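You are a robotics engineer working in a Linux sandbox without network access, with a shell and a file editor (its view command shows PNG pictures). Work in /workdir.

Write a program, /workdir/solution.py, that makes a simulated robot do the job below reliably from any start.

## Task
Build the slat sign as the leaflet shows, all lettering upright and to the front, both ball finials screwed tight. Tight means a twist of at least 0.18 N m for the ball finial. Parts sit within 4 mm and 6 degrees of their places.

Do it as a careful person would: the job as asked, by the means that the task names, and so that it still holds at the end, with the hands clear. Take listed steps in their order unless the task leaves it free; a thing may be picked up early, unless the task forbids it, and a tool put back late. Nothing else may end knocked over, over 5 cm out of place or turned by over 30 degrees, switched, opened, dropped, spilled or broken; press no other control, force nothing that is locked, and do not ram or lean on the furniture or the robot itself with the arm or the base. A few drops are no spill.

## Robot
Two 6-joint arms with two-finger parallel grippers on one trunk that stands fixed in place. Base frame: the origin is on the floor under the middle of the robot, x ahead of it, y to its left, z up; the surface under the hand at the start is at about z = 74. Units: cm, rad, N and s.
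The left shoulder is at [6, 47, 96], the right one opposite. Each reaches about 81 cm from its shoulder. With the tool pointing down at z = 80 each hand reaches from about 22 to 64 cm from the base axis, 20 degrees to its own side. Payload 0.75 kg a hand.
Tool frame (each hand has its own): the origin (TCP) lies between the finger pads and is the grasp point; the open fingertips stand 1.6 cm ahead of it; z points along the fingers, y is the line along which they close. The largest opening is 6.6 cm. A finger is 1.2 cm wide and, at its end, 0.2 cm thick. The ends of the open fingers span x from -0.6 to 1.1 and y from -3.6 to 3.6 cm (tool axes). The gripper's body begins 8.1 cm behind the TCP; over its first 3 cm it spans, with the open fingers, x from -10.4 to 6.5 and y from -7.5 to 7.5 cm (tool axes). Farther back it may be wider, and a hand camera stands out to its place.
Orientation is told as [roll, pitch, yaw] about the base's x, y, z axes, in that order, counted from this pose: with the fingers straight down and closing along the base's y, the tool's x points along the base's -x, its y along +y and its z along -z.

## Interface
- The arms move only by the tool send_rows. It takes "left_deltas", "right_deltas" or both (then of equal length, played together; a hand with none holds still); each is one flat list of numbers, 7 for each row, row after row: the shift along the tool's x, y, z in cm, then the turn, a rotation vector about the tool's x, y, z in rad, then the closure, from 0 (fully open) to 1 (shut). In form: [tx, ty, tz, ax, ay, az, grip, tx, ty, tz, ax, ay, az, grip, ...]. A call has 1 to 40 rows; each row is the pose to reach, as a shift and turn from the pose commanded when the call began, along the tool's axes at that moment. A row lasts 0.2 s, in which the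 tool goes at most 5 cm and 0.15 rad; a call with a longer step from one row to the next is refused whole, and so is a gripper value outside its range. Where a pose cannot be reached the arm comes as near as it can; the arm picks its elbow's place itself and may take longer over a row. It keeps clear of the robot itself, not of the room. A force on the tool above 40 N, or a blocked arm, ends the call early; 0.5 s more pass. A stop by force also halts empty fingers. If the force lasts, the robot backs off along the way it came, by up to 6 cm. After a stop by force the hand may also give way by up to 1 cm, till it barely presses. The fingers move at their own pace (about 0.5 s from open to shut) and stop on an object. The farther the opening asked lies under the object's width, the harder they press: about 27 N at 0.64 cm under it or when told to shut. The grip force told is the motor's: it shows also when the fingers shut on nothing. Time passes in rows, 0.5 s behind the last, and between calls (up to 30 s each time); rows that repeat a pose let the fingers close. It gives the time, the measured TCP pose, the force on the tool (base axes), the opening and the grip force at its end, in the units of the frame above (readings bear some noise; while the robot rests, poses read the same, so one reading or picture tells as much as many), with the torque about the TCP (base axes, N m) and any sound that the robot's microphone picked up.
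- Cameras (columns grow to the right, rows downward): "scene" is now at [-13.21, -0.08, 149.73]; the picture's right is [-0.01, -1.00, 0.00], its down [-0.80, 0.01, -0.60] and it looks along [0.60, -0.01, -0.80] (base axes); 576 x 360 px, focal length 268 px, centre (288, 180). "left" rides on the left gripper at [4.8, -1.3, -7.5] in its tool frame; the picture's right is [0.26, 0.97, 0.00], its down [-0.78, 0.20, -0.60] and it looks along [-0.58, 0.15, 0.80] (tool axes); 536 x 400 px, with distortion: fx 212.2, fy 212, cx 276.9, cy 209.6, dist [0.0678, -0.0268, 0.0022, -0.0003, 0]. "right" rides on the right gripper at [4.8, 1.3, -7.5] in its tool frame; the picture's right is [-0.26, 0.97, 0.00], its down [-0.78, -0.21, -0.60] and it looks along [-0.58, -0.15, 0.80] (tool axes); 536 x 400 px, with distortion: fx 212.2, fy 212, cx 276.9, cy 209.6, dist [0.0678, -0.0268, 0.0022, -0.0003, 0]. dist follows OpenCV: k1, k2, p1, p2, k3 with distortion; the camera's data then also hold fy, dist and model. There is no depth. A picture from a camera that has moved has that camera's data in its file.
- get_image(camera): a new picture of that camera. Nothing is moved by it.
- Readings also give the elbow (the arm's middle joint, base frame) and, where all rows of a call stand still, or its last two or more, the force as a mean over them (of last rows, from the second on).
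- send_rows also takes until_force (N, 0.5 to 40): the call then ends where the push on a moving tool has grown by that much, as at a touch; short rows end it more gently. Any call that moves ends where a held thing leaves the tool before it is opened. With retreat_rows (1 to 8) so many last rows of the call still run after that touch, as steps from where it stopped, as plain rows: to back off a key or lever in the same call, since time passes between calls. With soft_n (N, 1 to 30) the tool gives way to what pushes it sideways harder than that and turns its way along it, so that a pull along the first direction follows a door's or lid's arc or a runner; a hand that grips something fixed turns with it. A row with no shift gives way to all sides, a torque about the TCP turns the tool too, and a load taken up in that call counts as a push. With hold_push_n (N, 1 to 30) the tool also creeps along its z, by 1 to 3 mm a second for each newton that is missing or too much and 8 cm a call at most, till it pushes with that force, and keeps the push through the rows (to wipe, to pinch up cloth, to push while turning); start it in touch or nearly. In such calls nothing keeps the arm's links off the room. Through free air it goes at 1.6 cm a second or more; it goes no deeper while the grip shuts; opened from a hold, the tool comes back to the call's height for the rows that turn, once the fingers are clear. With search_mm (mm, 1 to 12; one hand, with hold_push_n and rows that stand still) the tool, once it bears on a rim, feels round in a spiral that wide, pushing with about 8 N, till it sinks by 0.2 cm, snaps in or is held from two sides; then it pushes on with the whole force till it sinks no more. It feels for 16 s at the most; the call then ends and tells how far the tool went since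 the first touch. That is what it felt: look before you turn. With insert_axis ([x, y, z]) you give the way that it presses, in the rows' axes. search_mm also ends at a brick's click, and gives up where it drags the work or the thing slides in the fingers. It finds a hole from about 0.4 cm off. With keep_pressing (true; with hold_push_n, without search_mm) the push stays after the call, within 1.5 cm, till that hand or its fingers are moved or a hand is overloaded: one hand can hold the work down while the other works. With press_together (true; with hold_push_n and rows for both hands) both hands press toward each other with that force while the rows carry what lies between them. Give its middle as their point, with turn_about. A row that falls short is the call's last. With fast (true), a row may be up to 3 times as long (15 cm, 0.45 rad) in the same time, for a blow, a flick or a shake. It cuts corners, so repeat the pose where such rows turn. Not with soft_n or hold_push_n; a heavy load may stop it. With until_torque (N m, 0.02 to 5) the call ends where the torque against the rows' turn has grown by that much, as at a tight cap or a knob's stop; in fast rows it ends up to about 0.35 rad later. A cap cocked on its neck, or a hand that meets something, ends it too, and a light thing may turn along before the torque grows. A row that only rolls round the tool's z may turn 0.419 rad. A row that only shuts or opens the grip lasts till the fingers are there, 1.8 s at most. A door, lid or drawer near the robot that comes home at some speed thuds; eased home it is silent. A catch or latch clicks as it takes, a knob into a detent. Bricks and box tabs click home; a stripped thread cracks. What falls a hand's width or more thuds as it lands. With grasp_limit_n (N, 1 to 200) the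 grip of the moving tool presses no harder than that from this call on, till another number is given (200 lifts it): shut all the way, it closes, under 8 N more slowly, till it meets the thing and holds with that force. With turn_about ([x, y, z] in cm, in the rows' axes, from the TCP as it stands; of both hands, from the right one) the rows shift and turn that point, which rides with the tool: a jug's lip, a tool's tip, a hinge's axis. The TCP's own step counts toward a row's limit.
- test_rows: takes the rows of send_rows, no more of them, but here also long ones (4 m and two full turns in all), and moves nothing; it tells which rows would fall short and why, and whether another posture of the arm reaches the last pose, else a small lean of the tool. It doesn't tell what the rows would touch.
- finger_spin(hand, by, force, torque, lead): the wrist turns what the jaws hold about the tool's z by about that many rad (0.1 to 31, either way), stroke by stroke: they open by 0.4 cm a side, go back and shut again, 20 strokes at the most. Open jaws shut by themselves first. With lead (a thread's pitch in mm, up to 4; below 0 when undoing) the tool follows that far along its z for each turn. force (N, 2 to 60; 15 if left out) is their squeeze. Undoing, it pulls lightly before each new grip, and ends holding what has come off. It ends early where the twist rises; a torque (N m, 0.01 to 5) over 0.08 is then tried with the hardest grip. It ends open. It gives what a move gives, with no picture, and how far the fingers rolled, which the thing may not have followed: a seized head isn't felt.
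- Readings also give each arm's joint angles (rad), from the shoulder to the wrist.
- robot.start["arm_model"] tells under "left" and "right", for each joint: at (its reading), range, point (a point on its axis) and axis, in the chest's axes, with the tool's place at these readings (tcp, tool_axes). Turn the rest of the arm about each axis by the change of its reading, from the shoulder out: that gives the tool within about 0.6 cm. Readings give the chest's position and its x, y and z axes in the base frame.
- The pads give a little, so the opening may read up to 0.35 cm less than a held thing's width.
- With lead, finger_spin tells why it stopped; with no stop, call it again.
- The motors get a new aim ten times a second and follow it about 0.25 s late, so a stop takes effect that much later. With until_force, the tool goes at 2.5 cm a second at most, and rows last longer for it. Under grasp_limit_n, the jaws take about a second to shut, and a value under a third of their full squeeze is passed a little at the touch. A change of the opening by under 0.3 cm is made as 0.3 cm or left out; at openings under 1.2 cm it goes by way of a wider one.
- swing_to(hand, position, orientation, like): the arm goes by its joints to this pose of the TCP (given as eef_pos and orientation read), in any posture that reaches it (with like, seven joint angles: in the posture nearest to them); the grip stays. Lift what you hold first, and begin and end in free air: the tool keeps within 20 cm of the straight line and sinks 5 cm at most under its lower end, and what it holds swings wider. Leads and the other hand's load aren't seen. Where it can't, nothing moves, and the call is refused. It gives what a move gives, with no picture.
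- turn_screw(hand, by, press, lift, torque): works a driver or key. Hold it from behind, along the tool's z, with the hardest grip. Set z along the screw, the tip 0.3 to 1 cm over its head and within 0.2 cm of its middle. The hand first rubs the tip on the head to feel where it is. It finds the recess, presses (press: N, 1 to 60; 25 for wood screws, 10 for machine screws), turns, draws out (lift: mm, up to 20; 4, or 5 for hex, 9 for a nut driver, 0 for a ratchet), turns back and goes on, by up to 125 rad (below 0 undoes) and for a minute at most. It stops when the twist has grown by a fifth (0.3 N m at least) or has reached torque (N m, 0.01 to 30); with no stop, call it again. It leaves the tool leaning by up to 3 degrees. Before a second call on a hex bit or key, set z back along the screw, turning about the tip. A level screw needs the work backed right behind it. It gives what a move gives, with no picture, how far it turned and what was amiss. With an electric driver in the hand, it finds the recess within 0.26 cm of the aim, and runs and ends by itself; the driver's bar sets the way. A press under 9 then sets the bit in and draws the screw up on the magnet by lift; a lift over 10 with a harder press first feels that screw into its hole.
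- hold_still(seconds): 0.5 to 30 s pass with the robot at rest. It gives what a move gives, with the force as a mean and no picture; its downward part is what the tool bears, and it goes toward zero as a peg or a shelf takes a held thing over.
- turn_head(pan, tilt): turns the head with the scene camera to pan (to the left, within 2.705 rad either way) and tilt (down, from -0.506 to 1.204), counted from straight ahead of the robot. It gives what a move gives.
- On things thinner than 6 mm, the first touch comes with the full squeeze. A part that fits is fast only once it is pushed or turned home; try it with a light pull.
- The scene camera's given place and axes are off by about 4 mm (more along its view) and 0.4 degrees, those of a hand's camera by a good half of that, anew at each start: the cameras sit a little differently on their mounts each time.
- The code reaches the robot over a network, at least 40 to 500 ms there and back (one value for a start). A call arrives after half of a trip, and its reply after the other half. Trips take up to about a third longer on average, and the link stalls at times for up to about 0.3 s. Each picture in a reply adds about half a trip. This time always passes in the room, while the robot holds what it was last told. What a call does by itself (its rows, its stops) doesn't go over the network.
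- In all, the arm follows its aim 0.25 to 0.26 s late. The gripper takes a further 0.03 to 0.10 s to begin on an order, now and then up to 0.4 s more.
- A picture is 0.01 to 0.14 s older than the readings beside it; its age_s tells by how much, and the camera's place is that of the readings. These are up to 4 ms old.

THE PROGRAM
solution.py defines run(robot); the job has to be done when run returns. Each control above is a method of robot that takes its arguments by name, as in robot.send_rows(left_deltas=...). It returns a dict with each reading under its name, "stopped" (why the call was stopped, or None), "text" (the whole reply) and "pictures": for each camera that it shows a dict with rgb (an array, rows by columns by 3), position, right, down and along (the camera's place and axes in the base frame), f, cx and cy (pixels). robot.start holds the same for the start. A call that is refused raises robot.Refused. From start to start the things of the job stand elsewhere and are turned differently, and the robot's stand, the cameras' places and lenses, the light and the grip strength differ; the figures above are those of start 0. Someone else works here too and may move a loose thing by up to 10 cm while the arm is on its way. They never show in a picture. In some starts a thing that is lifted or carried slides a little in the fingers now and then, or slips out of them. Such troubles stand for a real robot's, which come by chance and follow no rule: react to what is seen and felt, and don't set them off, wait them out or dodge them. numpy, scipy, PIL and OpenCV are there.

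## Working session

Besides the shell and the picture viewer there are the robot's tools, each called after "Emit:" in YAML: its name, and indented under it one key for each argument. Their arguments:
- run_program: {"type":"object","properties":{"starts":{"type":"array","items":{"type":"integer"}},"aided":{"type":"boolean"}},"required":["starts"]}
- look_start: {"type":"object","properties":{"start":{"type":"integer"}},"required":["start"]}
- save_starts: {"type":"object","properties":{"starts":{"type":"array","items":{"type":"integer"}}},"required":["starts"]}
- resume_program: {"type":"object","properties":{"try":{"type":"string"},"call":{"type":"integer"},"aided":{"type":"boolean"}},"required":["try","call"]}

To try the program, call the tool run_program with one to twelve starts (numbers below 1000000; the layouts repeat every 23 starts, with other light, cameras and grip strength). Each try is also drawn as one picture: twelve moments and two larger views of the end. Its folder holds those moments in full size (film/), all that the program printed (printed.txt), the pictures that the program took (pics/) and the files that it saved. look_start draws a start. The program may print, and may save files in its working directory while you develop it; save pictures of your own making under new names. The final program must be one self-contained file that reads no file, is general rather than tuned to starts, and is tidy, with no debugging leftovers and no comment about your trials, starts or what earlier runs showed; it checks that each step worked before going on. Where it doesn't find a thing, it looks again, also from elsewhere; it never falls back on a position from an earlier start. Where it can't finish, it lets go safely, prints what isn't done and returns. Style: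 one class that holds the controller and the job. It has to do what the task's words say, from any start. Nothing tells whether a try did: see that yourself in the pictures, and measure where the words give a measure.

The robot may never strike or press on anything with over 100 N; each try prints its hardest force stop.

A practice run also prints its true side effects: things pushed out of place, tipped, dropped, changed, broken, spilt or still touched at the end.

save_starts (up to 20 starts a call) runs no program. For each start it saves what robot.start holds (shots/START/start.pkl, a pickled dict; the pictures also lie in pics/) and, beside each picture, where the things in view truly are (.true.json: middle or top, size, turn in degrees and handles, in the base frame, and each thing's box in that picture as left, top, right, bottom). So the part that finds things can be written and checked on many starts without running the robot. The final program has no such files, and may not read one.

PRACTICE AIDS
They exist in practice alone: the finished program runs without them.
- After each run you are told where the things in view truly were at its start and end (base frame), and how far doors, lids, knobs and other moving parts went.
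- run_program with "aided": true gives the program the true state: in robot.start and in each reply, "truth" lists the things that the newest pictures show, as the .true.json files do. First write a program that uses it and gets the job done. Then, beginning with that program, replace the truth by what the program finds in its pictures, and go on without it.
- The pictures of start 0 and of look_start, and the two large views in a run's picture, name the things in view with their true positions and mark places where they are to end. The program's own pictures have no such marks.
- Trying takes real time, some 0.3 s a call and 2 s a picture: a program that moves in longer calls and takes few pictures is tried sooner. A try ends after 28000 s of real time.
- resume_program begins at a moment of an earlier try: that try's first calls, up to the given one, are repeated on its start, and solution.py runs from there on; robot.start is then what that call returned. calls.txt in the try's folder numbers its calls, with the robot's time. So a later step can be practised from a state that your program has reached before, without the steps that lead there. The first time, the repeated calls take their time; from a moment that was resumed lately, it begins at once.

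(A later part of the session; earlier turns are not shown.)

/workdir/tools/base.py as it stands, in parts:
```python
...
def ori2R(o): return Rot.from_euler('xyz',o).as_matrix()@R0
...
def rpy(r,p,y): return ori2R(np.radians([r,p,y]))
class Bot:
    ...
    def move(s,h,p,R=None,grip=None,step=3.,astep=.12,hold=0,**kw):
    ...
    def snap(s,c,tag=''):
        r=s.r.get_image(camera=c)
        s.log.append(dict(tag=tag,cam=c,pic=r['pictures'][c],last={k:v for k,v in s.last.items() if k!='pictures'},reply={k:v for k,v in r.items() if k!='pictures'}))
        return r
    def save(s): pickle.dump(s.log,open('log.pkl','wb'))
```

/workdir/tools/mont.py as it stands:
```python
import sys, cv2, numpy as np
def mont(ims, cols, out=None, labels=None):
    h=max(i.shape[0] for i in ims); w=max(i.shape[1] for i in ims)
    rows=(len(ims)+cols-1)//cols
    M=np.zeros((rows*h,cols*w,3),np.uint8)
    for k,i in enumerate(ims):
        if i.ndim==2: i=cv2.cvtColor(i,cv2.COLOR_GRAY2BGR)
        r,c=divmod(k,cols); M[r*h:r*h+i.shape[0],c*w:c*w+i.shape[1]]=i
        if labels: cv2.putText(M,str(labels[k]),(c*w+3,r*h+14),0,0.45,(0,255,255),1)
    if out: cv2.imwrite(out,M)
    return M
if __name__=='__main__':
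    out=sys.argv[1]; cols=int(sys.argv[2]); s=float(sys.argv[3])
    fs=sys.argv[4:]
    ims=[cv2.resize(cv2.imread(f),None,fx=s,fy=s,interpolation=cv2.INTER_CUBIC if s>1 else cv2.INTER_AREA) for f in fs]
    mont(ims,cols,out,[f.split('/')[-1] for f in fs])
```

Emit:
run_program:
  starts: [0]
  aided: true

```text
start 0: the program ran to its end; ended at 21 s after 21 calls; force stops 0; side effects: none; picture: runs/004_start0/film.png
truly, at the start (base frame, cm): sign foot middle [63.0, -7.2, 75.8], turned -77.0 degrees; grooved post middle [66.1, 19.7, 86.5], turned -79.0 degrees; grooved post middle [67.6, 11.8, 86.5], turned 101.0 degrees; spacer strip middle [37.9, -31.7, 75.6], turned -87.0 degrees; green slat middle [46.9, 15.3, 75.9], turned -80.0 degrees; spacer strip middle [41.8, -31.5, 75.6], turned -87.0 degrees; blue slat middle [35.1, 13.3, 75.9], turned -80.0 degrees; spacer strip middle [45.7, -31.2, 75.6], turned -87.0 degrees; white slat middle [50.8, 16.0, 75.9], turned -80.0 degrees; spacer strip middle [49.6, -31.0, 75.6], turned -87.0 degrees; yellow slat middle [39.0, 14.0, 75.9], turned -80.0 degrees; spacer strip middle [53.5, -30.8, 75.6], turned -87.0 degrees; red slat middle [42.9, 14.7, 75.9], turned -80.0 degrees; cross rail middle [50.2, -6.5, 74.7], turned -99.0 degrees; red star middle [64.0, -33.4, 77.3], turned -77.0 degrees; white star middle [65.6, -40.2, 77.3], turned -77.0 degrees
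truly, at the end (base frame, cm): sign foot middle [63.0, -7.2, 75.8], turned -77.0 degrees; grooved post middle [66.1, 19.7, 86.5], turned -79.0 degrees; grooved post middle [67.6, 11.8, 86.5], turned 101.0 degrees; spacer strip middle [37.9, -31.7, 75.6], turned -87.0 degrees; green slat middle [46.9, 15.3, 75.9], turned -80.0 degrees; spacer strip middle [41.8, -31.5, 75.6], turned -87.0 degrees; blue slat middle [35.1, 13.3, 75.9], turned -80.0 degrees; spacer strip middle [45.7, -31.2, 75.6], turned -87.0 degrees; white slat middle [50.8, 16.0, 75.9], turned -80.0 degrees; spacer strip middle [49.6, -31.0, 75.6], turned -87.0 degrees; yellow slat middle [39.0, 14.0, 75.9], turned -80.0 degrees; spacer strip middle [53.5, -30.8, 75.6], turned -87.0 degrees; red slat middle [42.9, 14.7, 75.9], turned -80.0 degrees; cross rail middle [50.2, -6.5, 74.7], turned -99.0 degrees; red star middle [64.0, -33.4, 77.3], turned -77.0 degrees; blue star middle [62.5, -26.7, 77.3], turned -77.0 degrees
'white slat', 'centre': [50.8, 16.0, 75.9], 'size': [16.8, 0.8, 2.9], 'yaw': -80.0, 'tilt': 0, 'foot_top_z': [74.5, 77.4]}, {'name': 'spacer strip', 'centre': [49.6, -31.0, 75.6], 'size': [16.8, 0.8, 0.8], 'yaw': -87.0, 'tilt': 0, 'foot_top_z': [75.2, 76.0]}, {'name': 'yellow slat', 'centre': [39.0, 14.0, 75.9], 'size': [16.8, 0.8, 2.9], 'yaw': -80.0, 'tilt': 0, 'foot_top_z': [74.5, 77.4]}, {'name': 'spacer strip', 'centre': [53.5, -30.8, 75.6], 'size': [16.8, 0.8, 0.8], 'yaw': -87.0, 'tilt': 0, 'foot_top_z': [75.2, 76.0]}, {'name': 'red slat', 'centre': [42.9, 14.7, 75.9], 'size': [16.8, 0.8, 2.9], 'yaw': -80.0, 'tilt': 0, 'foot_top_z': [74.5, 77.4]}, {'name': 'cross rail', 'centre': [50.2, -6.5, 74.7], 'size': [21.2, 2.4, 1.4], 'yaw': -99.0, 'tilt': 0, 'foot_top_z': [74.0, 75.4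]}, {'name': 'red star', 'centre': [64.0, -33.4, 77.3], 'size': [4.2, 0.8, 5.2], 'yaw': -77.0, 'tilt': 0, 'foot_top_z': [74.7, 79.9]}, {'name': 'white star', 'centre': [65.6, -40.2, 77.3], 'size': [4.2, 0.8, 5.2], 'yaw': -77.0, 'tilt': 0, 'foot_top_z': [74.7, 79.9]}]
clock: 6.8
left_eef_pos: [24.91, 39.86, 105.07]
left_orientation: [-0.014, -0.002, 0.0]
left_ft_force: [2.5, -1.6, 0.8]
left_torque: [0.0, -0.04, 0.08]
left_grip_width: 6.6
left_grasp_force: 0.0
left_joint angles: [0.347, -0.525, 0.0, 2.093, 0.014, 1.569, 0.347]
left_elbow: [-3.32, 50.39, 124.88]
right_eef_pos: [24.94, -39.9, 104.96]
right_orientation: [0.016, 0.002, 0.0]
right_ft_force: [2.2, 2.1, 1.4]
right_torque: [0.0, -0.08, -0.06]
right_grip_width: 6.6
right_grasp_force: 0.0
right_joint angles: [0.342, -0.524, 0.0, 2.096, 0.016, 1.567, 0.342]
right_elbow: [-3.3, -50.29, 125.0]
chest position: [0.01, -0.01, 95.99]
chest axes: [[1.0, 0.0, 0.0], [0.0, 1.0, 0.0], [0.0, 0.0, 1.0]]
head pan, tilt: [-0.101, 0.621]
right cmd [ 45. -14. 100.] meas [ 44.8  -14.57  99.8 ] rot err [ 0.2   0.78 -0.12] None []
right cmd [ 58. -14.  95.] meas [ 57.47 -13.8   94.73] rot err [ 0.24  0.97 -0.12] None []
right cmd [ 64.  -3. 100.] meas [61.18 -8.33 97.51] rot err [ 0.71  0.43 -5.18] None []
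right cmd [ 64. -14. 100.] meas [ 60.11 -18.96  96.31] rot err [ 0.15  1.4  -4.96] None []
right cmd [ 64. -25. 100.] meas [ 59.3  -30.08  96.66] rot err [ 0.57  1.51 -4.9 ] None []
right cmd [ 64. -25.  89.] meas [ 59.4  -30.08  87.06] rot err [ 0.96  0.23 -4.61] None []
right cmd [ 64. -14.  89.] meas [ 59.79 -19.13  86.58] rot err [ 0.48  0.69 -4.51] None []
right cmd [64. -3. 89.] meas [60.98 -8.27 86.39] rot err [ 0.34  0.67 -4.78] None []
```

```bash
cd /workdir; ls -R runs/004_start0; cat runs/004_start0/calls.txt; cut -c1-260 runs/004_start0/printed.txt | head -60
```

```text
runs/004_start0:
calls.txt
film
film.png
log.pkl
pics
printed.txt
solution.py

runs/004_start0/film:
00_0s.png
01_5s.png
02_5s.png
03_5s.png
04_5s.png
05_7s.png
06_7s.png
07_13s.png
08_13s.png
09_19s.png
10_19s.png
11_21s.png

runs/004_start0/pics:
000_left.json
000_left.png
000_right.json
000_right.png
000_scene.json
000_scene.png
004_scene.json
004_scene.png
006_scene.json
006_scene.png
008_right.json
008_right.png
010_right.json
010_right.png
013_right.json
013_right.png
015_right.json
015_right.png
017_right.json
017_right.png
019_right.json
019_right.png
022_right.json
022_right.png
024_right.json
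024_right.png
1 2.6 s send_rows
2 5.4 s send_rows
3 5.4 s get_image
4 6.8 s turn_head
5 6.8 s get_image
6 9.9 s send_rows
7 9.9 s get_image
8 11.6 s send_rows
9 11.7 s get_image
10 12.9 s send_rows
11 13.0 s get_image
12 14.5 s send_rows
13 14.6 s get_image
14 16.1 s send_rows
15 16.1 s get_image
16 17.6 s send_rows
17 17.6 s get_image
18 19.1 s send_rows
19 19.1 s get_image
20 20.6 s send_rows
21 20.6 s get_image
/workdir/runs/004_start0 ['.link', 'solution.py', 'printed.txt', 'pics']
[{'name': 'sign foot', 'centre': [63.0, -7.2, 75.8], 'size': [23.0, 8.6, 3.6], 'yaw': -77.0, 'tilt': 0, 'foot_top_z': [74.0, 77.6]}, {'name': 'grooved post', 'centre': [66.1, 19.7, 86.5], 'size': [2.4, 2.4, 23.6], 'yaw': -79.0, 'tilt': 0, 'foot_top_z': [74.7, 
left cmd [ 25.  40. 105.] meas [ 25.01  39.81 105.13] rot err [-0.8  -0.23  0.11] None []
clock: 2.6
left_eef_pos: [25.01, 39.81, 105.13]
left_orientation: [-0.014, -0.004, 0.002]
left_ft_force: [2.9, -1.3, 1.4]
left_torque: [-0.03, -0.06, 0.08]
left_grip_width: 6.6
left_grasp_force: 0.0
left_joint angles: [0.349, -0.524, 0.0, 2.089, 0.012, 1.569, 0.349]
left_elbow: [-3.3, 50.39, 125.0]
right_eef_pos: [27.45, -9.05, 107.3]
right_orientation: [-0.021, 0.012, 0.005]
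right_ft_force: [-2.1, -3.1, -1.6]
right_torque: [0.01, -0.02, -0.02]
right_grip_width: 6.6
right_grasp_force: 0.0
right_joint angles: [1.056, 0.295, 0.0, 1.133, 0.0, 1.738, 1.051]
right_elbow: [13.1, -34.51, 123.01]
left joints allow a turn about the tool's z of: [3.316, -2.618]
chest position: [0.01, -0.01, 95.99]
chest axes: [[1.0, 0.0, 0.0], [0.0, 1.0, 0.0], [0.0, 0.0, 1.0]]
head pan, tilt: [-0.01, 0.923]
dict_keys(['stopped', 'text', 'clock', 'left_eef_pos', 'left_orientation', 'left_ft_force', 'left_torque', 'left_grip_width', 'left_grasp_force', 'left_joint angles', 'left_elbow', 'right_eef_pos', 'right_orientation', 'right_ft_force', 'right_torque', 'right_
right cmd [ 25. -40. 105.] meas [ 24.99 -39.9  104.99] rot err [ 0.92  0.11 -0.12] None []
taken
dict_keys(['stopped', 'text', 'taken', 'truth', 'pictures'])
[{'name': 'sign foot', 'centre': [63.0, -7.2, 75.8], 'size': [23.0, 8.6, 3.6], 'yaw': -77.0, 'tilt': 0, 'foot_top_z': [74.0, 77.6]}, {'name': 'grooved post', 'centre': [66.1, 19.7, 86.5], 'size': [2.4, 2.4, 23.6], 'yaw': -79.0, 'tilt': 0, 'foot_top_z': [74.7, 
clock: 6.8
left_eef_pos: [24.91, 39.86, 105.07]
left_orientation: [-0.014, -0.002, 0.0]
left_ft_force: [2.5, -1.6, 0.8]
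left_torque: [0.0, -0.04, 0.08]
left_grip_width: 6.6
left_grasp_force: 0.0
left_joint angles: [0.347, -0.525, 0.0, 2.093, 0.014, 1.569, 0.347]
left_elbow: [-3.32, 50.39, 124.88]
right_eef_pos: [24.94, -39.9, 104.96]
right_orientation: [0.016, 0.002, 0.0]
right_ft_force: [2.2, 2.1, 1.4]
right_torque: [0.0, -0.08, -0.06]
right_grip_width: 6.6
right_grasp_force: 0.0
right_joint angles: [0.342, -0.524, 0.0, 2.096, 0.016, 1.567, 0.342]
right_elbow: [-3.3, -50.29, 125.0]
chest position: [0.01, -0.01, 95.99]
chest axes: [[1.0, 0.0, 0.0], [0.0, 1.0, 0.0], [0.0, 0.0, 1.0]]
head pan, tilt: [-0.101, 0.621]
right cmd [ 45. -14. 100.] meas [ 44.8  -14.57  99.8 ] rot err [ 0.2   0.78 -0.12] None []
right cmd [ 58. -14.  95.] meas [ 57.47 -13.8   94.73] rot err [ 0.24  0.97 -0.12] None []
right cmd [ 64.  -3. 100.] meas [61.18 -8.33 97.51] rot err [ 0.71  0.43 -5.18] None []
right cmd [ 64. -14. 100.] meas [ 60.11 -18.96  96.31] rot err [ 0.15  1.4  -4.96] None []
right cmd [ 64. -25. 100.] meas [ 59.3  -30.08  96.66] rot err [ 0.57  1.51 -4.9 ] None []
right cmd [ 64. -25.  89.] meas [ 59.4  -30.08  87.06] rot err [ 0.96  0.23 -4.61] None []
right cmd [ 64. -14.  89.] meas [ 59.79 -19.13  86.58] rot err [ 0.48  0.69 -4.51] None []
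right cmd [64. -3. 89.] meas [60.98 -8.27 86.39] rot err [ 0.34  0.67 -4.78] None []
```

View /workdir/runs/004_start0/film.png

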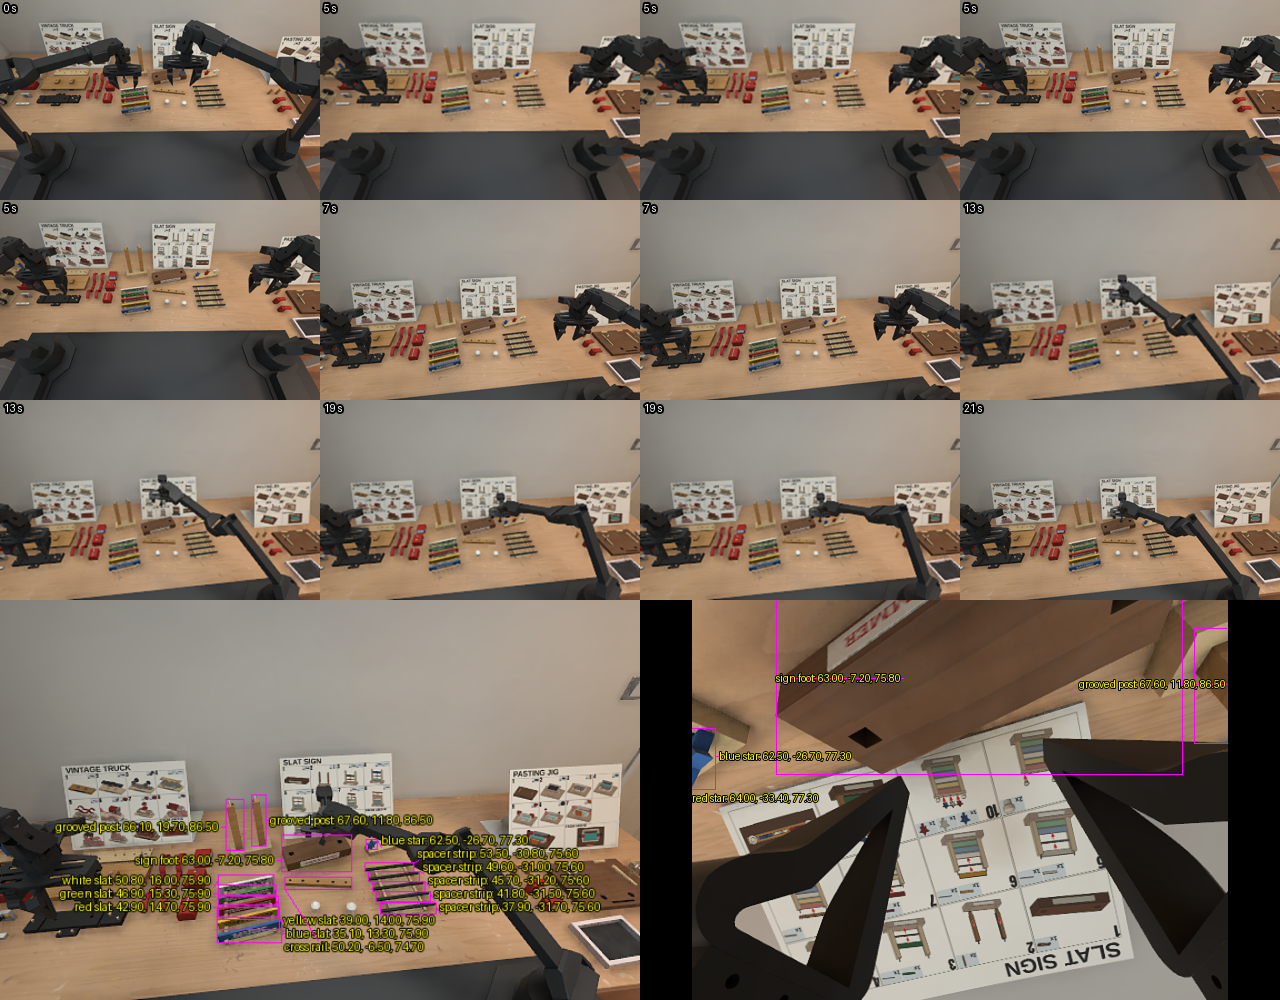

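```bash
cd /workdir; python3 - <<'E'
import sys; sys.path.insert(0,'tools')
from mont import *
import glob
fs=sorted(glob.glob('runs/004_start0/pics/*right.png'))[1:]
ims=[cv2.imread(f)[::-1,::-1].copy() for f in fs]
mont(ims,3,'tmp/a.png',fs)
E
```

```text
(no output)
```

View /workdir/tmp/a.png

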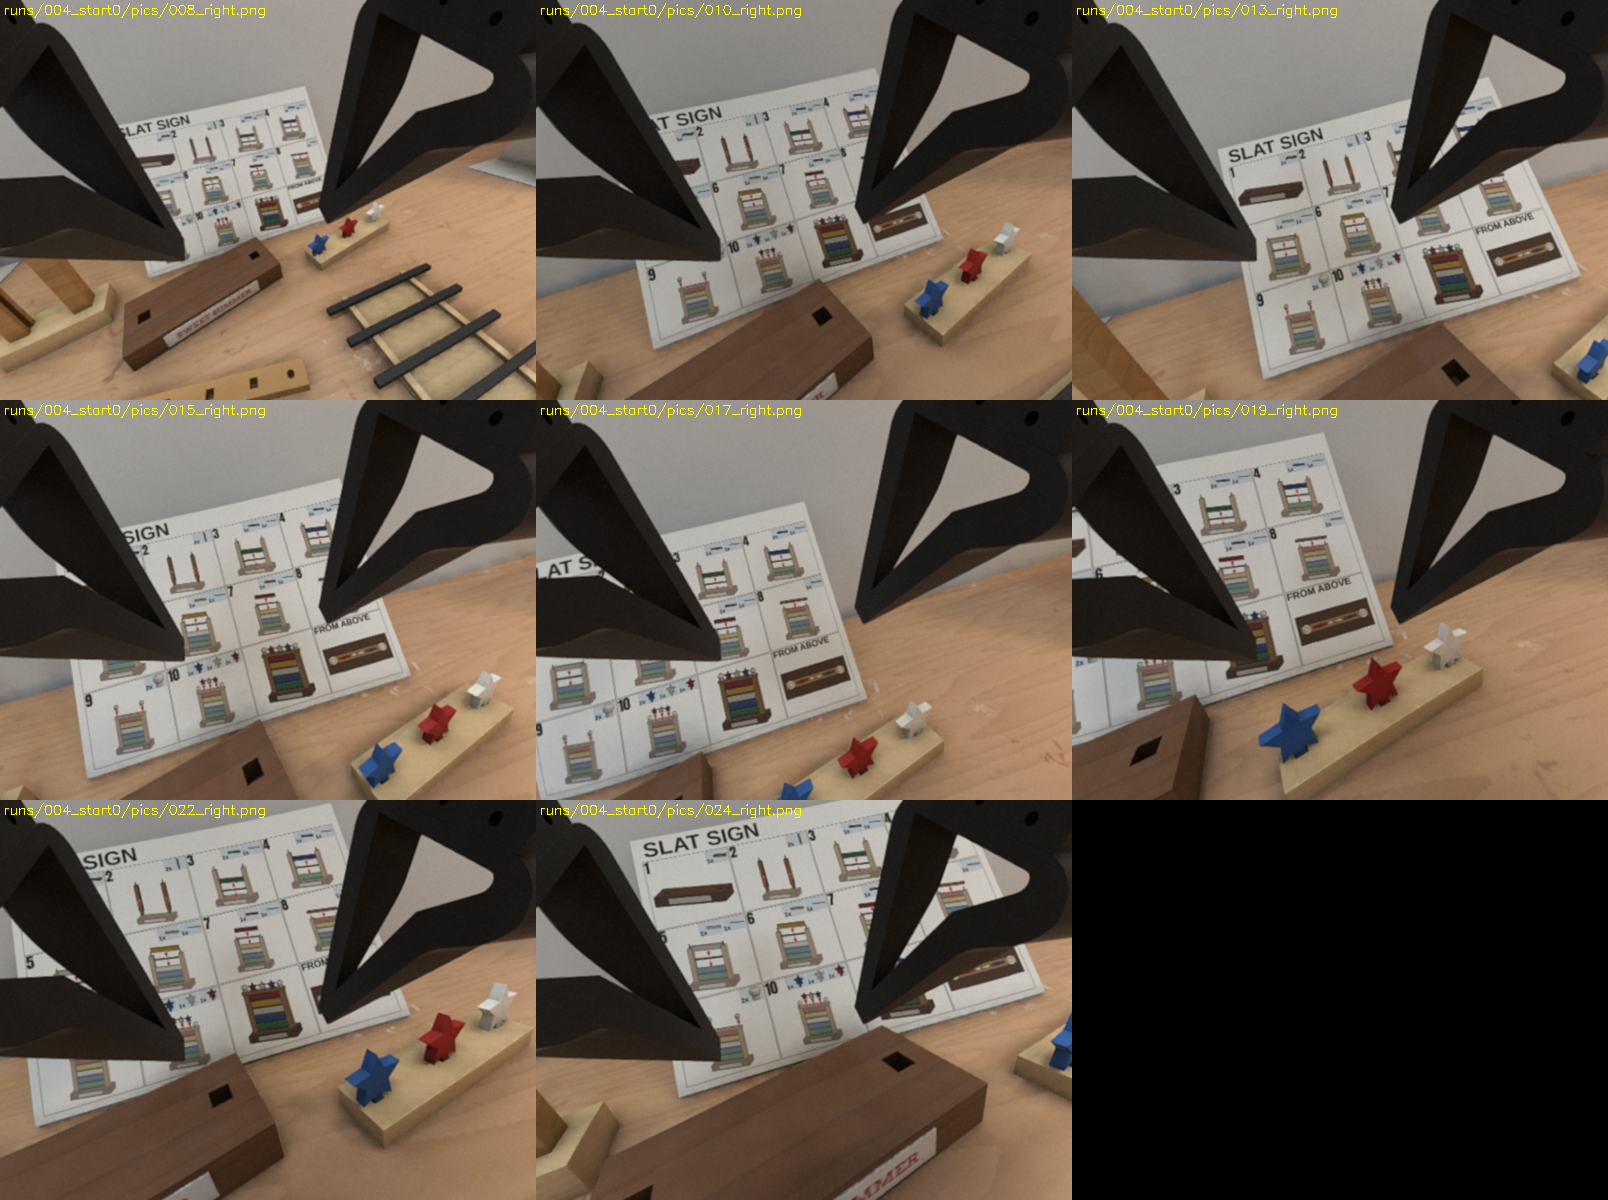

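```bash
cd /workdir; cat > tools/kin.py <<'E'
import numpy as np
from scipy.spatial.transform import Rotation as Rot
def rv2R(v):
    a=np.linalg.norm(v)
    if a<1e-12: return np.eye(3)
    k=v/a; K=np.array([[0,-k[2],k[1]],[k[2],0,-k[0]],[-k[1],k[0],0]])
    return np.eye(3)+np.sin(a)*K+(1-np.cos(a))*K@K
class Arm:
    def __init__(s,start,h):
        m=start['arm_model'][h]; keep=[0,1,3,4,5,6]; s.keep=keep
        c=np.array(start['chest position'])
        s.at=np.array(m['at'])[keep]; s.rng=np.array(m['range'])[keep]
        s.pt=np.array(m['point'])[keep]+c; s.ax=np.array(m['axis'])[keep]; s.ax/=np.linalg.norm(s.ax,axis=1)[:,None]
        s.tcp=np.array(m['tcp'])+c; s.R=Rot.from_matrix(np.array(m['tool_axes']).T).as_matrix()
    def chain(s,q):
        R=np.eye(3); t=np.zeros(3); P=[];A=[]
        for i in range(6):
            P.append(R@s.pt[i]+t); A.append(R@s.ax[i])
            Ri=rv2R(s.ax[i]*(q[i]-s.at[i]))
            t=t+R@(s.pt[i]-Ri@s.pt[i]); R=R@Ri
        return R@s.tcp+t,R@s.R,np.array(P),np.array(A)
    def fk(s,q): return s.chain(q)[:2]
    def ik(s,p,R,q0=None,n=60):
        q=np.array(s.at if q0 is None else q0,float)
        for k in range(n):
            pp,RR,P,A=s.chain(q)
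            e=np.r_[p-pp,20*Rot.from_matrix(R@RR.T).as_rotvec()]
            if np.linalg.norm(e)<1e-3: break
            J=np.r_[np.cross(A,pp-P).T,20*A.T]
            dq=np.linalg.solve(J.T@J+1.0*np.eye(6),J.T@e)
            dq*=min(1,0.4/np.abs(dq).max())
            q=np.clip(q+dq,s.rng[:,0],s.rng[:,1])
        return q,np.linalg.norm(e)
E
python3 - <<'E'
import sys; sys.path.insert(0,'tools')
from kin import *; from base import *
import pickle
np.set_printoptions(precision=3,suppress=True,linewidth=200)
st=pickle.load(open('shots/0/start.pkl','rb'))
L=pickle.load(open('runs/004_start0/log.pkl','rb'))
for h in ['left','right']:
    a=Arm(st,h)
    p,R,P,A=a.chain(np.zeros(6)); print(h,p,R,P,A,sep='\n')
    for l in L[::2]:
        q=np.array(l['last'][h+'_joint angles'])[a.keep]
        p,R=a.fk(q); print(q,p-l['last'][h+'_eef_pos'],np.degrees(Rot.from_matrix(R@ori2R(l['last'][h+'_orientation']).T).as_rotvec()))
# reach map: smallest outward lean that reaches
a=Arm(st,'right')
for z in [77,90,102,110]:
  print('z',z)
  for x in range(70,15,-5):
    s=''
    for y in range(30,-50,-5):
        d=np.array([x-6,y+47]); az=np.arctan2(d[1],d[0])
        for lean in range(0,95,10):
            R=rv2R(np.array([0,0,az]))@rpy(0,-lean,0)
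            q,e=a.ik(np.array([x,y,z]),R,[az,0.3,1.4,0,1.3,0])
            if e<0.01 and q[2]>0.35: break
        else: lean=-1
        s+=f'{lean:4d}'
    print(x,s)
print('  ',''.join(f'{y:4d}' for y in range(30,-50,-5)))
E
```

```text
left
[ 11.96   46.99  175.972]
[[ 1.     0.001 -0.001]
 [-0.001  1.    -0.   ]
 [ 0.001  0.     1.   ]]
[[  6.01   46.99   91.19 ]
 [  6.01   46.99   95.99 ]
 [ 11.963  46.989 125.991]
 [ 11.962  46.997 145.992]
 [ 11.965  46.99  155.997]
 [ 11.971  46.99  166.47 ]]
[[ 0.  0. -1.]
 [ 0.  1.  0.]
 [ 0.  1.  0.]
 [ 0. -0. -1.]
 [ 0.  1. -0.]
 [-0. -0. -1.]]
[ 0.347 -0.525  2.091  0.014  1.569  0.347] [ 0.044 -0.01   0.014] [-0.087 -0.012  0.047]
[ 0.347 -0.525  2.093  0.014  1.569  0.347] [ 0.047 -0.027 -0.006] [-0.047 -0.019  0.047]
[ 0.347 -0.525  2.094  0.014  1.569  0.347] [ 0.048 -0.03  -0.016] [-0.028  0.035  0.047]
[ 0.346 -0.527  2.094  0.014  1.571  0.344] [ 0.01  -0.021  0.044] [-0.028 -0.082 -0.069]
[ 0.346 -0.527  2.094  0.014  1.571  0.344] [ 0.02  -0.031  0.044] [-0.028 -0.082 -0.069]
right
[ 11.954 -47.013 175.958]
[[ 1.    -0.001 -0.001]
 [ 0.001  1.     0.   ]
 [ 0.001 -0.     1.   ]]
[[  6.01  -47.01   91.18 ]
 [  6.01  -47.01   95.99 ]
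 [ 11.972 -47.007 125.986]
 [ 11.966 -47.012 145.981]
 [ 11.964 -47.012 155.983]
 [ 11.957 -47.011 166.455]]
[[ 0.  0.  1.]
 [ 0.  1.  0.]
 [ 0.  1.  0.]
 [-0.  0.  1.]
 [ 0.  1. -0.]
 [-0.  0.  1.]]
[ 0.344 -0.522  2.094  0.016  1.567  0.344] [-0.004  0.022 -0.027] [-0.002  0.008  0.059]
[ 0.84   0.283  1.485 -0.428  1.056  0.993] [0.006 0.024 0.023] [-0.011 -0.013  0.117]
[ 0.707  1.012  0.321 -0.342  1.307  0.632] [ 0.047 -0.022 -0.023] [-0.009 -0.039 -0.08 ]
[ 0.356  0.368  1.491 -0.208  0.721  0.387] [ 0.    -0.025  0.025] [-0.049 -0.082 -0.011]
[ 0.559  0.663  1.353 -0.433  0.618  0.754] [ 0.015  0.039 -0.017] [ 0.052 -0.001  0.11 ]
z 77
70   -1  -1  -1  -1  -1  -1  -1  -1  60  40  30  30  20  20  20  20
65   -1  -1  -1  -1  -1  -1  -1  50  40  30  20  10  10  10   0   0
60   -1  -1  -1  -1  -1  -1  40  30  20  10  10   0   0   0   0   0
55   -1  -1  -1  -1  -1  40  30  20  10   0   0   0   0   0   0   0
50   -1  -1  -1  -1  50  30  20  10   0   0   0   0   0   0   0   0
45   -1  -1  -1  50  30  20  10   0   0   0   0   0   0   0   0   0
40   -1  -1  -1  40  20  10   0   0   0   0   0   0   0   0   0   0
35   -1  -1  50  30  20   0   0   0   0   0   0   0   0   0   0   0
30   -1  -1  40  20  10   0   0   0   0   0   0   0   0   0   0   0
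25   -1  -1  40  20  10   0   0   0   0   0   0   0   0   0   0   0
20   -1  50  30  20   0   0   0   0   0   0   0   0   0   0   0   0
z 90
70   -1  -1  -1  -1  -1  -1  -1  60  50  40  40  30  30  20  20  20
65   -1  -1  -1  -1  -1  70  60  40  40  30  20  20  10  10  10  10
60   -1  -1  -1  -1  70  50  40  30  20  20  10   0   0   0   0   0
55   -1  -1  -1  -1  50  40  30  20  10   0   0   0   0   0   0   0
50   -1  -1  -1  60  40  30  20  10   0   0   0   0   0   0   0   0
45   -1  -1  70  50  30  20  10   0   0   0   0   0   0   0   0   0
40   -1  -1  50  40  30  10   0   0   0   0   0   0   0   0   0   0
35   -1  70  50  30  20  10   0   0   0   0   0   0   0   0   0   0
30   -1  60  40  30  10   0   0   0   0   0   0   0   0   0   0   0
25   -1  50  40  20  10   0   0   0   0   0   0   0   0   0   0   0
20   70  50  30  20   0   0   0   0   0   0   0   0   0   0   0   0
z 102
70   -1  -1  -1  -1  -1  -1  90  70  60  50  50  40  40  30  30  30
65   -1  -1  -1  -1  -1  80  60  50  50  40  30  30  20  20  20  20
60   -1  -1  -1  -1  80  60  50  40  30  30  20  20  10  10   0   0
55   -1  -1  -1  80  60  50  40  30  20  20  10   0   0   0   0   0
50   -1  -1  -1  70  50  40  30  20  10   0   0   0   0   0   0   0
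45   -1  -1  70  60  40  30  20  10   0   0   0   0   0   0   0   0
40   -1  90  60  50  40  30  10   0   0   0   0   0   0   0   0   0
35   -1  70  60  40  30  20  10   0   0   0   0   0   0   0   0   0
30   -1  70  50  40  20  10   0   0   0   0   0   0   0   0   0   0
25   80  60  50  30  20  10   0   0   0   0   0   0   0   0   0   0
20   80  60  40  30  20   0   0   0   0   0   0   0   0   0   0   0
z 110
70   -1  -1  -1  -1  -1  -1  -1  80  70  60  60  50  50  40  40  40
65   -1  -1  -1  -1  -1  90  70  60  60  50  40  40  30  30  30  30
60   -1  -1  -1  -1  90  70  60  50  40  40  30  30  20  20  20  20
55   -1  -1  -1  -1  70  60  50  40  30  30  20  20  10  10   0   0
50   -1  -1  -1  80  60  50  40  30  20  20  10   0   0   0   0   0
45   -1  -1  90  70  50  40  30  20  20  10   0   0   0   0   0   0
40   -1  -1  70  60  50  40  30  20  10   0   0   0   0   0   0   0
35   -1  90  70  50  40  30  20  10   0   0   0   0   0   0   0   0
30   -1  80  60  50  40  20  10   0   0   0   0   0   0   0   0   0
25   -1  70  60  40  30  20  10   0   0   0   0   0   0   0   0   0
20   90  70  50  40  30  20   0   0   0   0   0   0   0   0   0   0
     30  25  20  15  10   5   0  -5 -10 -15 -20 -25 -30 -35 -40 -45
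```

```bash
cd /workdir; python3 - <<'E'
import cv2
im=cv2.imread('runs/004_start0/pics/004_scene.png')
cv2.imwrite('tmp/a.png',cv2.resize(im[20:240,160:450],None,fx=5,fy=5,interpolation=cv2.INTER_CUBIC))
im=cv2.imread('runs/004_start0/pics/024_right.png')[::-1,::-1]
im2=cv2.imread('runs/004_start0/pics/022_right.png')[::-1,::-1]
import numpy as np
cv2.imwrite('tmp/b.png',cv2.resize(np.vstack([im[:290,60:480],im2[:290,:420]]),None,fx=3,fy=3,interpolation=cv2.INTER_CUBIC))
E
cat runs/004_start0/pics/004_scene.json
```

```text
{"position": [-13.21, -0.08, 149.73], "right": [-0.0103, -0.9999, 0.0], "down": [-0.7978, 0.0082, -0.6029], "along": [0.6029, -0.0062, -0.7978], "f": 268.1, "cx": 288.0, "cy": 180.0, "age_s": 0.051}
```

View /workdir/tmp/a.png

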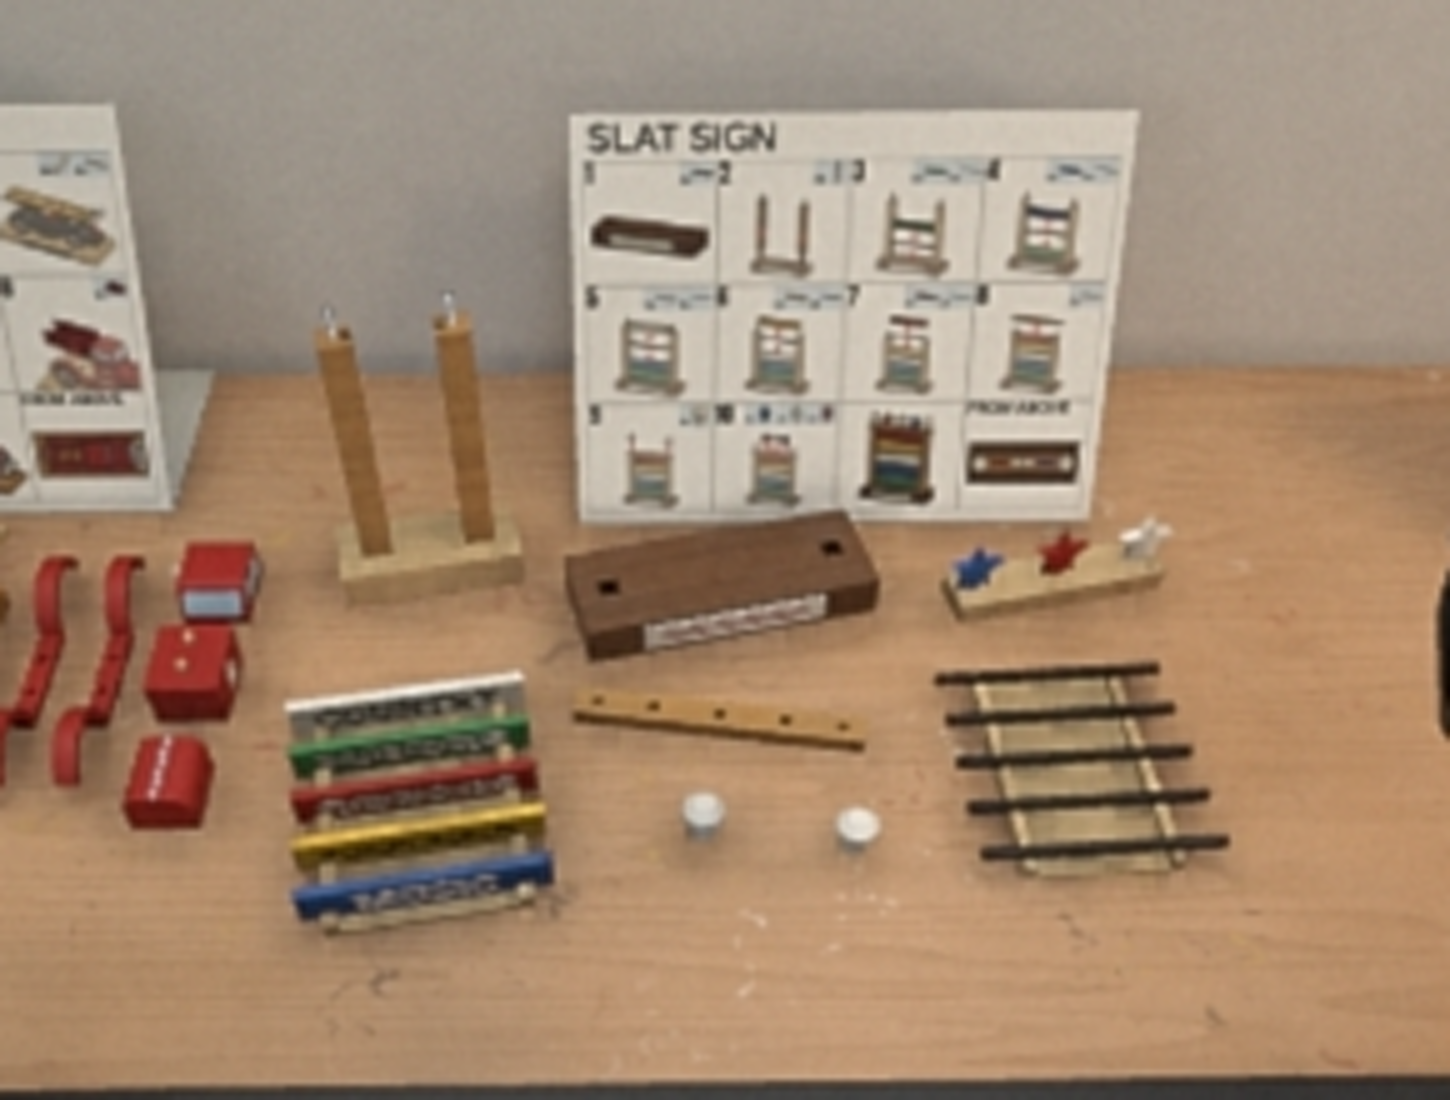

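View /workdir/tmp/b.png

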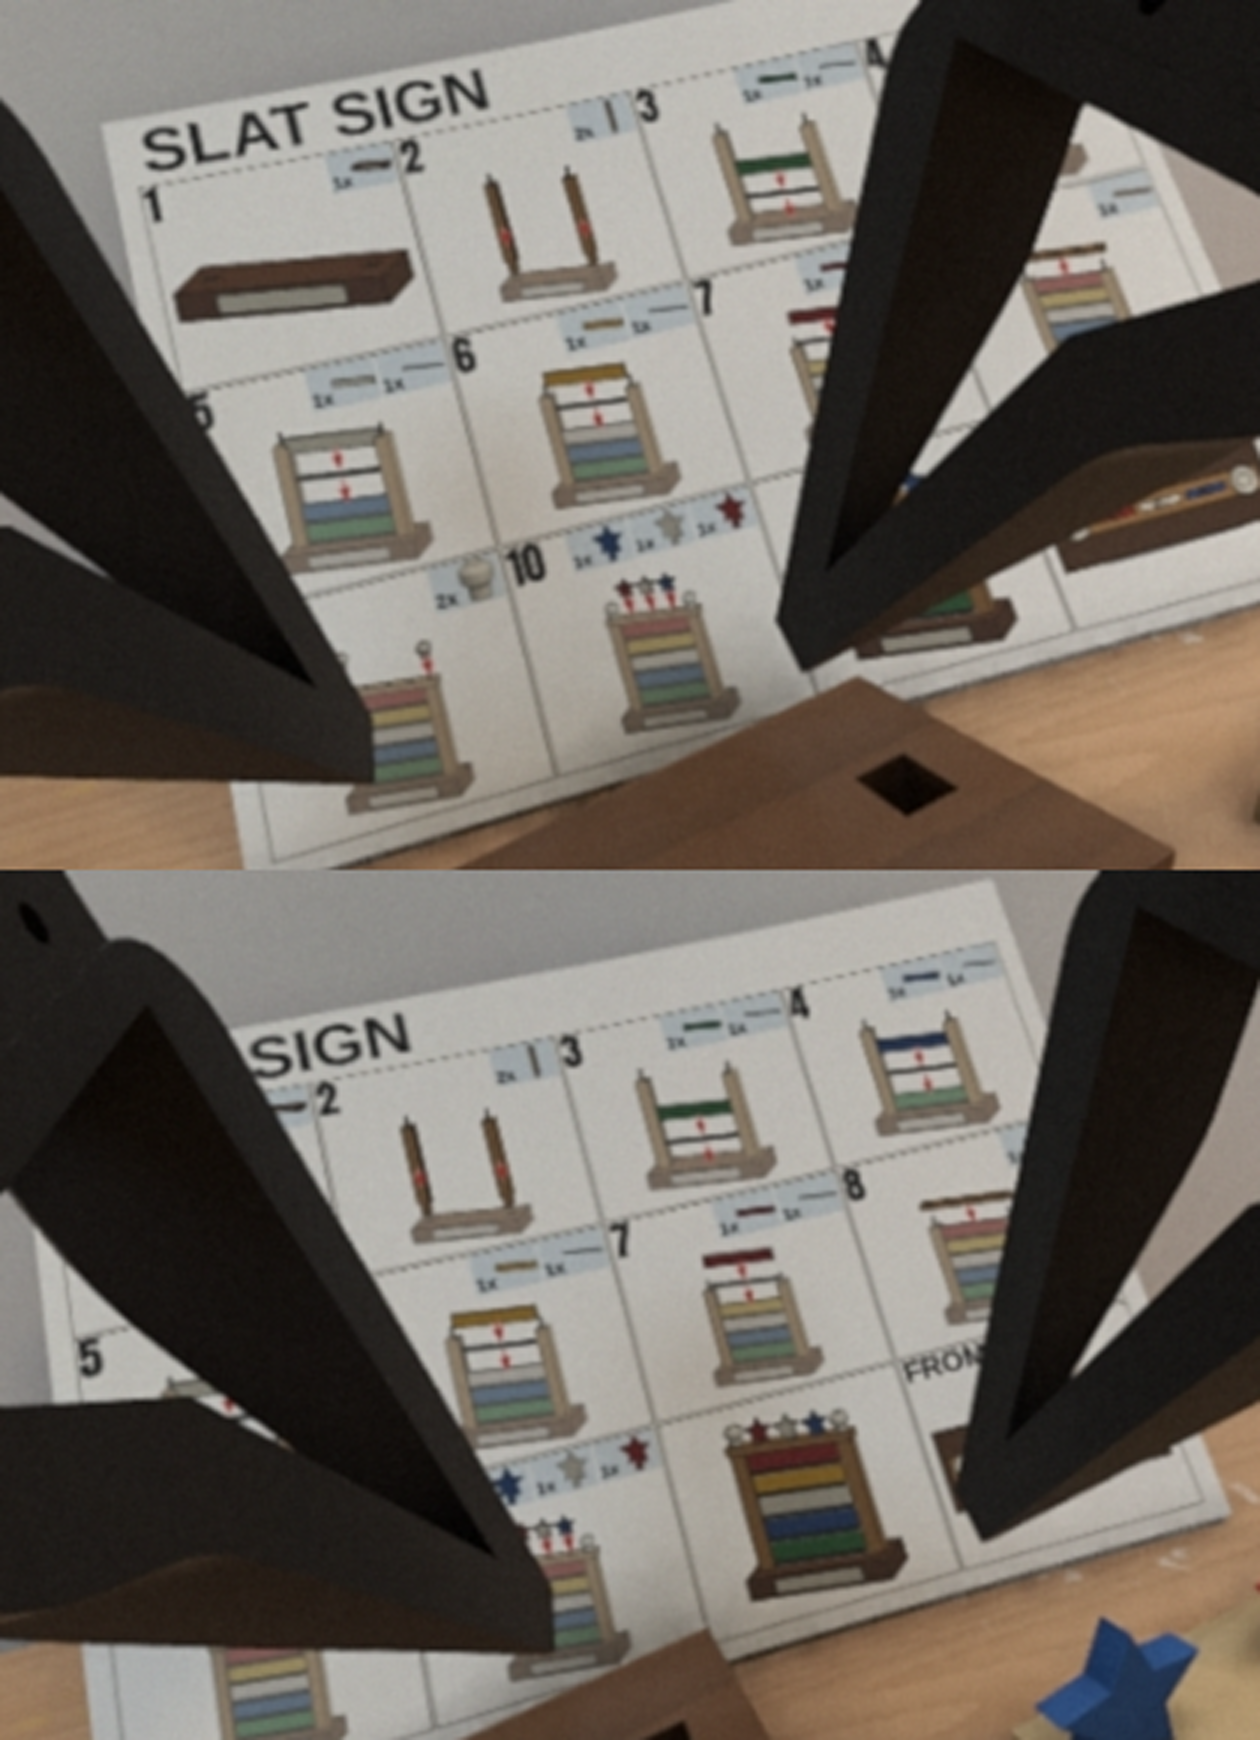

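```bash
cd /workdir
cat >> tools/base.py <<'E'
CAMP={'left':np.array([4.8,-1.3,-7.5]),'right':np.array([4.8,1.3,-7.5])}
def lookpose(h,T,R,d,off=20):
    a=np.radians(off); v=np.array([-np.sin(a),-0.12*np.sign(CAMP[h][1]),np.cos(a)])
    return np.array(T,float)-R@(CAMP[h]+d*v/np.linalg.norm(v))
def leanR(az,lean,spin=0):
    return rv2R(np.array([0,0,np.radians(az)]))@rpy(0,-lean,0)@rv2R(np.array([0,0,np.radians(-spin)]))
def radial(h,p): return np.degrees(np.arctan2(p[1]-(47 if h=='left' else -47),p[0]-6))
class Bot2(Bot):
    def __init__(s,robot):
        super().__init__(robot); s.arm={h:Arm(robot.start,h) for h in('left','right')}
    def q(s,h): return np.array(s.last[h+'_joint angles'])[s.arm[h].keep]
    def ok(s,h,p,R):
        q,e=s.arm[h].ik(np.array(p,float),R,s.q(h)); return e<0.02 and q[2]>0.35
    def look(s,h,T,d,lean=0,spin=0,off=20,tag='',az=None):
        for l in range(lean,95,5):
            R=leanR(radial(h,T) if az is None else az,l,spin); p=lookpose(h,T,R,d,off)
            if s.ok(h,p,R): break
        else:
            print('cannot',tag); return
        print(tag,'lean',l)
        s.move(h,p,R,hold=2); s.snap(h,tag)
E
cat > tmp/e2.py <<'E'
def run(robot):
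    b=Bot2(robot)
    b.move('left',[25,40,105],rpy(0,0,0)); b.move('right',[25,-40,105],rpy(0,0,0))
    r=b.snap('scene'); tr=r['truth']
    def get(n): return [t for t in tr if t['name']==n]
    print([t['name'] for t in tr])
    P=sorted([np.array(t['centre']) for t in get('grooved post')],key=lambda c:c[1])
    top=[np.array([p[0],p[1],98.3]) for p in P]
    b.move('left',[45,30,110],leanR(-20,30))
    b.look('left',top[1],14,0,0,10,'posttop1')
    b.look('left',top[0],14,0,0,10,'posttop0')
    b.look('left',top[0]-[0,0,3],16,60,0,10,'postside0')
    b.look('left',top[1]-[0,0,3],16,60,0,10,'postside1')
    b.move('left',[48,25,100],leanR(-20,30))
    b.look('left',(P[0]+P[1])/2-[0,0,9],24,30,0,25,'postbase')
    S=np.array(get('red slat')[0]['centre'])
    b.look('left',S,26,0,0,20,'slats')
    b.look('left',S,20,0,0,20,'slats',az=10)
    b.look('left',S,22,35,0,20,'slats',az=10)
    b.look('left',S,20,0,0,20,'slats',az=-80)
    b.look('left',S,20,0,0,20,'slats',az=-170)
    b.move('left',[35,30,100],leanR(-80,0))
    b.move('left',[25,40,105],rpy(0,0,0))
    S=np.array(get('spacer strip')[2]['centre'])
    b.look('right',S,26,0,0,20,'spacers',az=0)
    b.look('right',S,17,0,0,20,'spacers',az=90)
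    b.look('right',get('red star')[0]['centre'],17,0,0,15,'stars',az=13)
    b.look('right',get('red star')[0]['centre'],16,45,0,15,'stars',az=13)
    b.move('right',[45,-20,95],leanR(40,10))
    b.look('right',get('sign foot')[0]['centre'],24,0,0,15,'foot')
    b.look('right',get('cross rail')[0]['centre'],20,0,0,10,'rail',az=0)
    b.look('right',[42,-13,75],15,0,0,10,'finial')
    b.look('right',[42,-13,75],18,45,0,15,'finial')
    b.save()
E
cat tools/kin.py tools/base.py tmp/e2.py > solution.py
```

```text
(no output)
```

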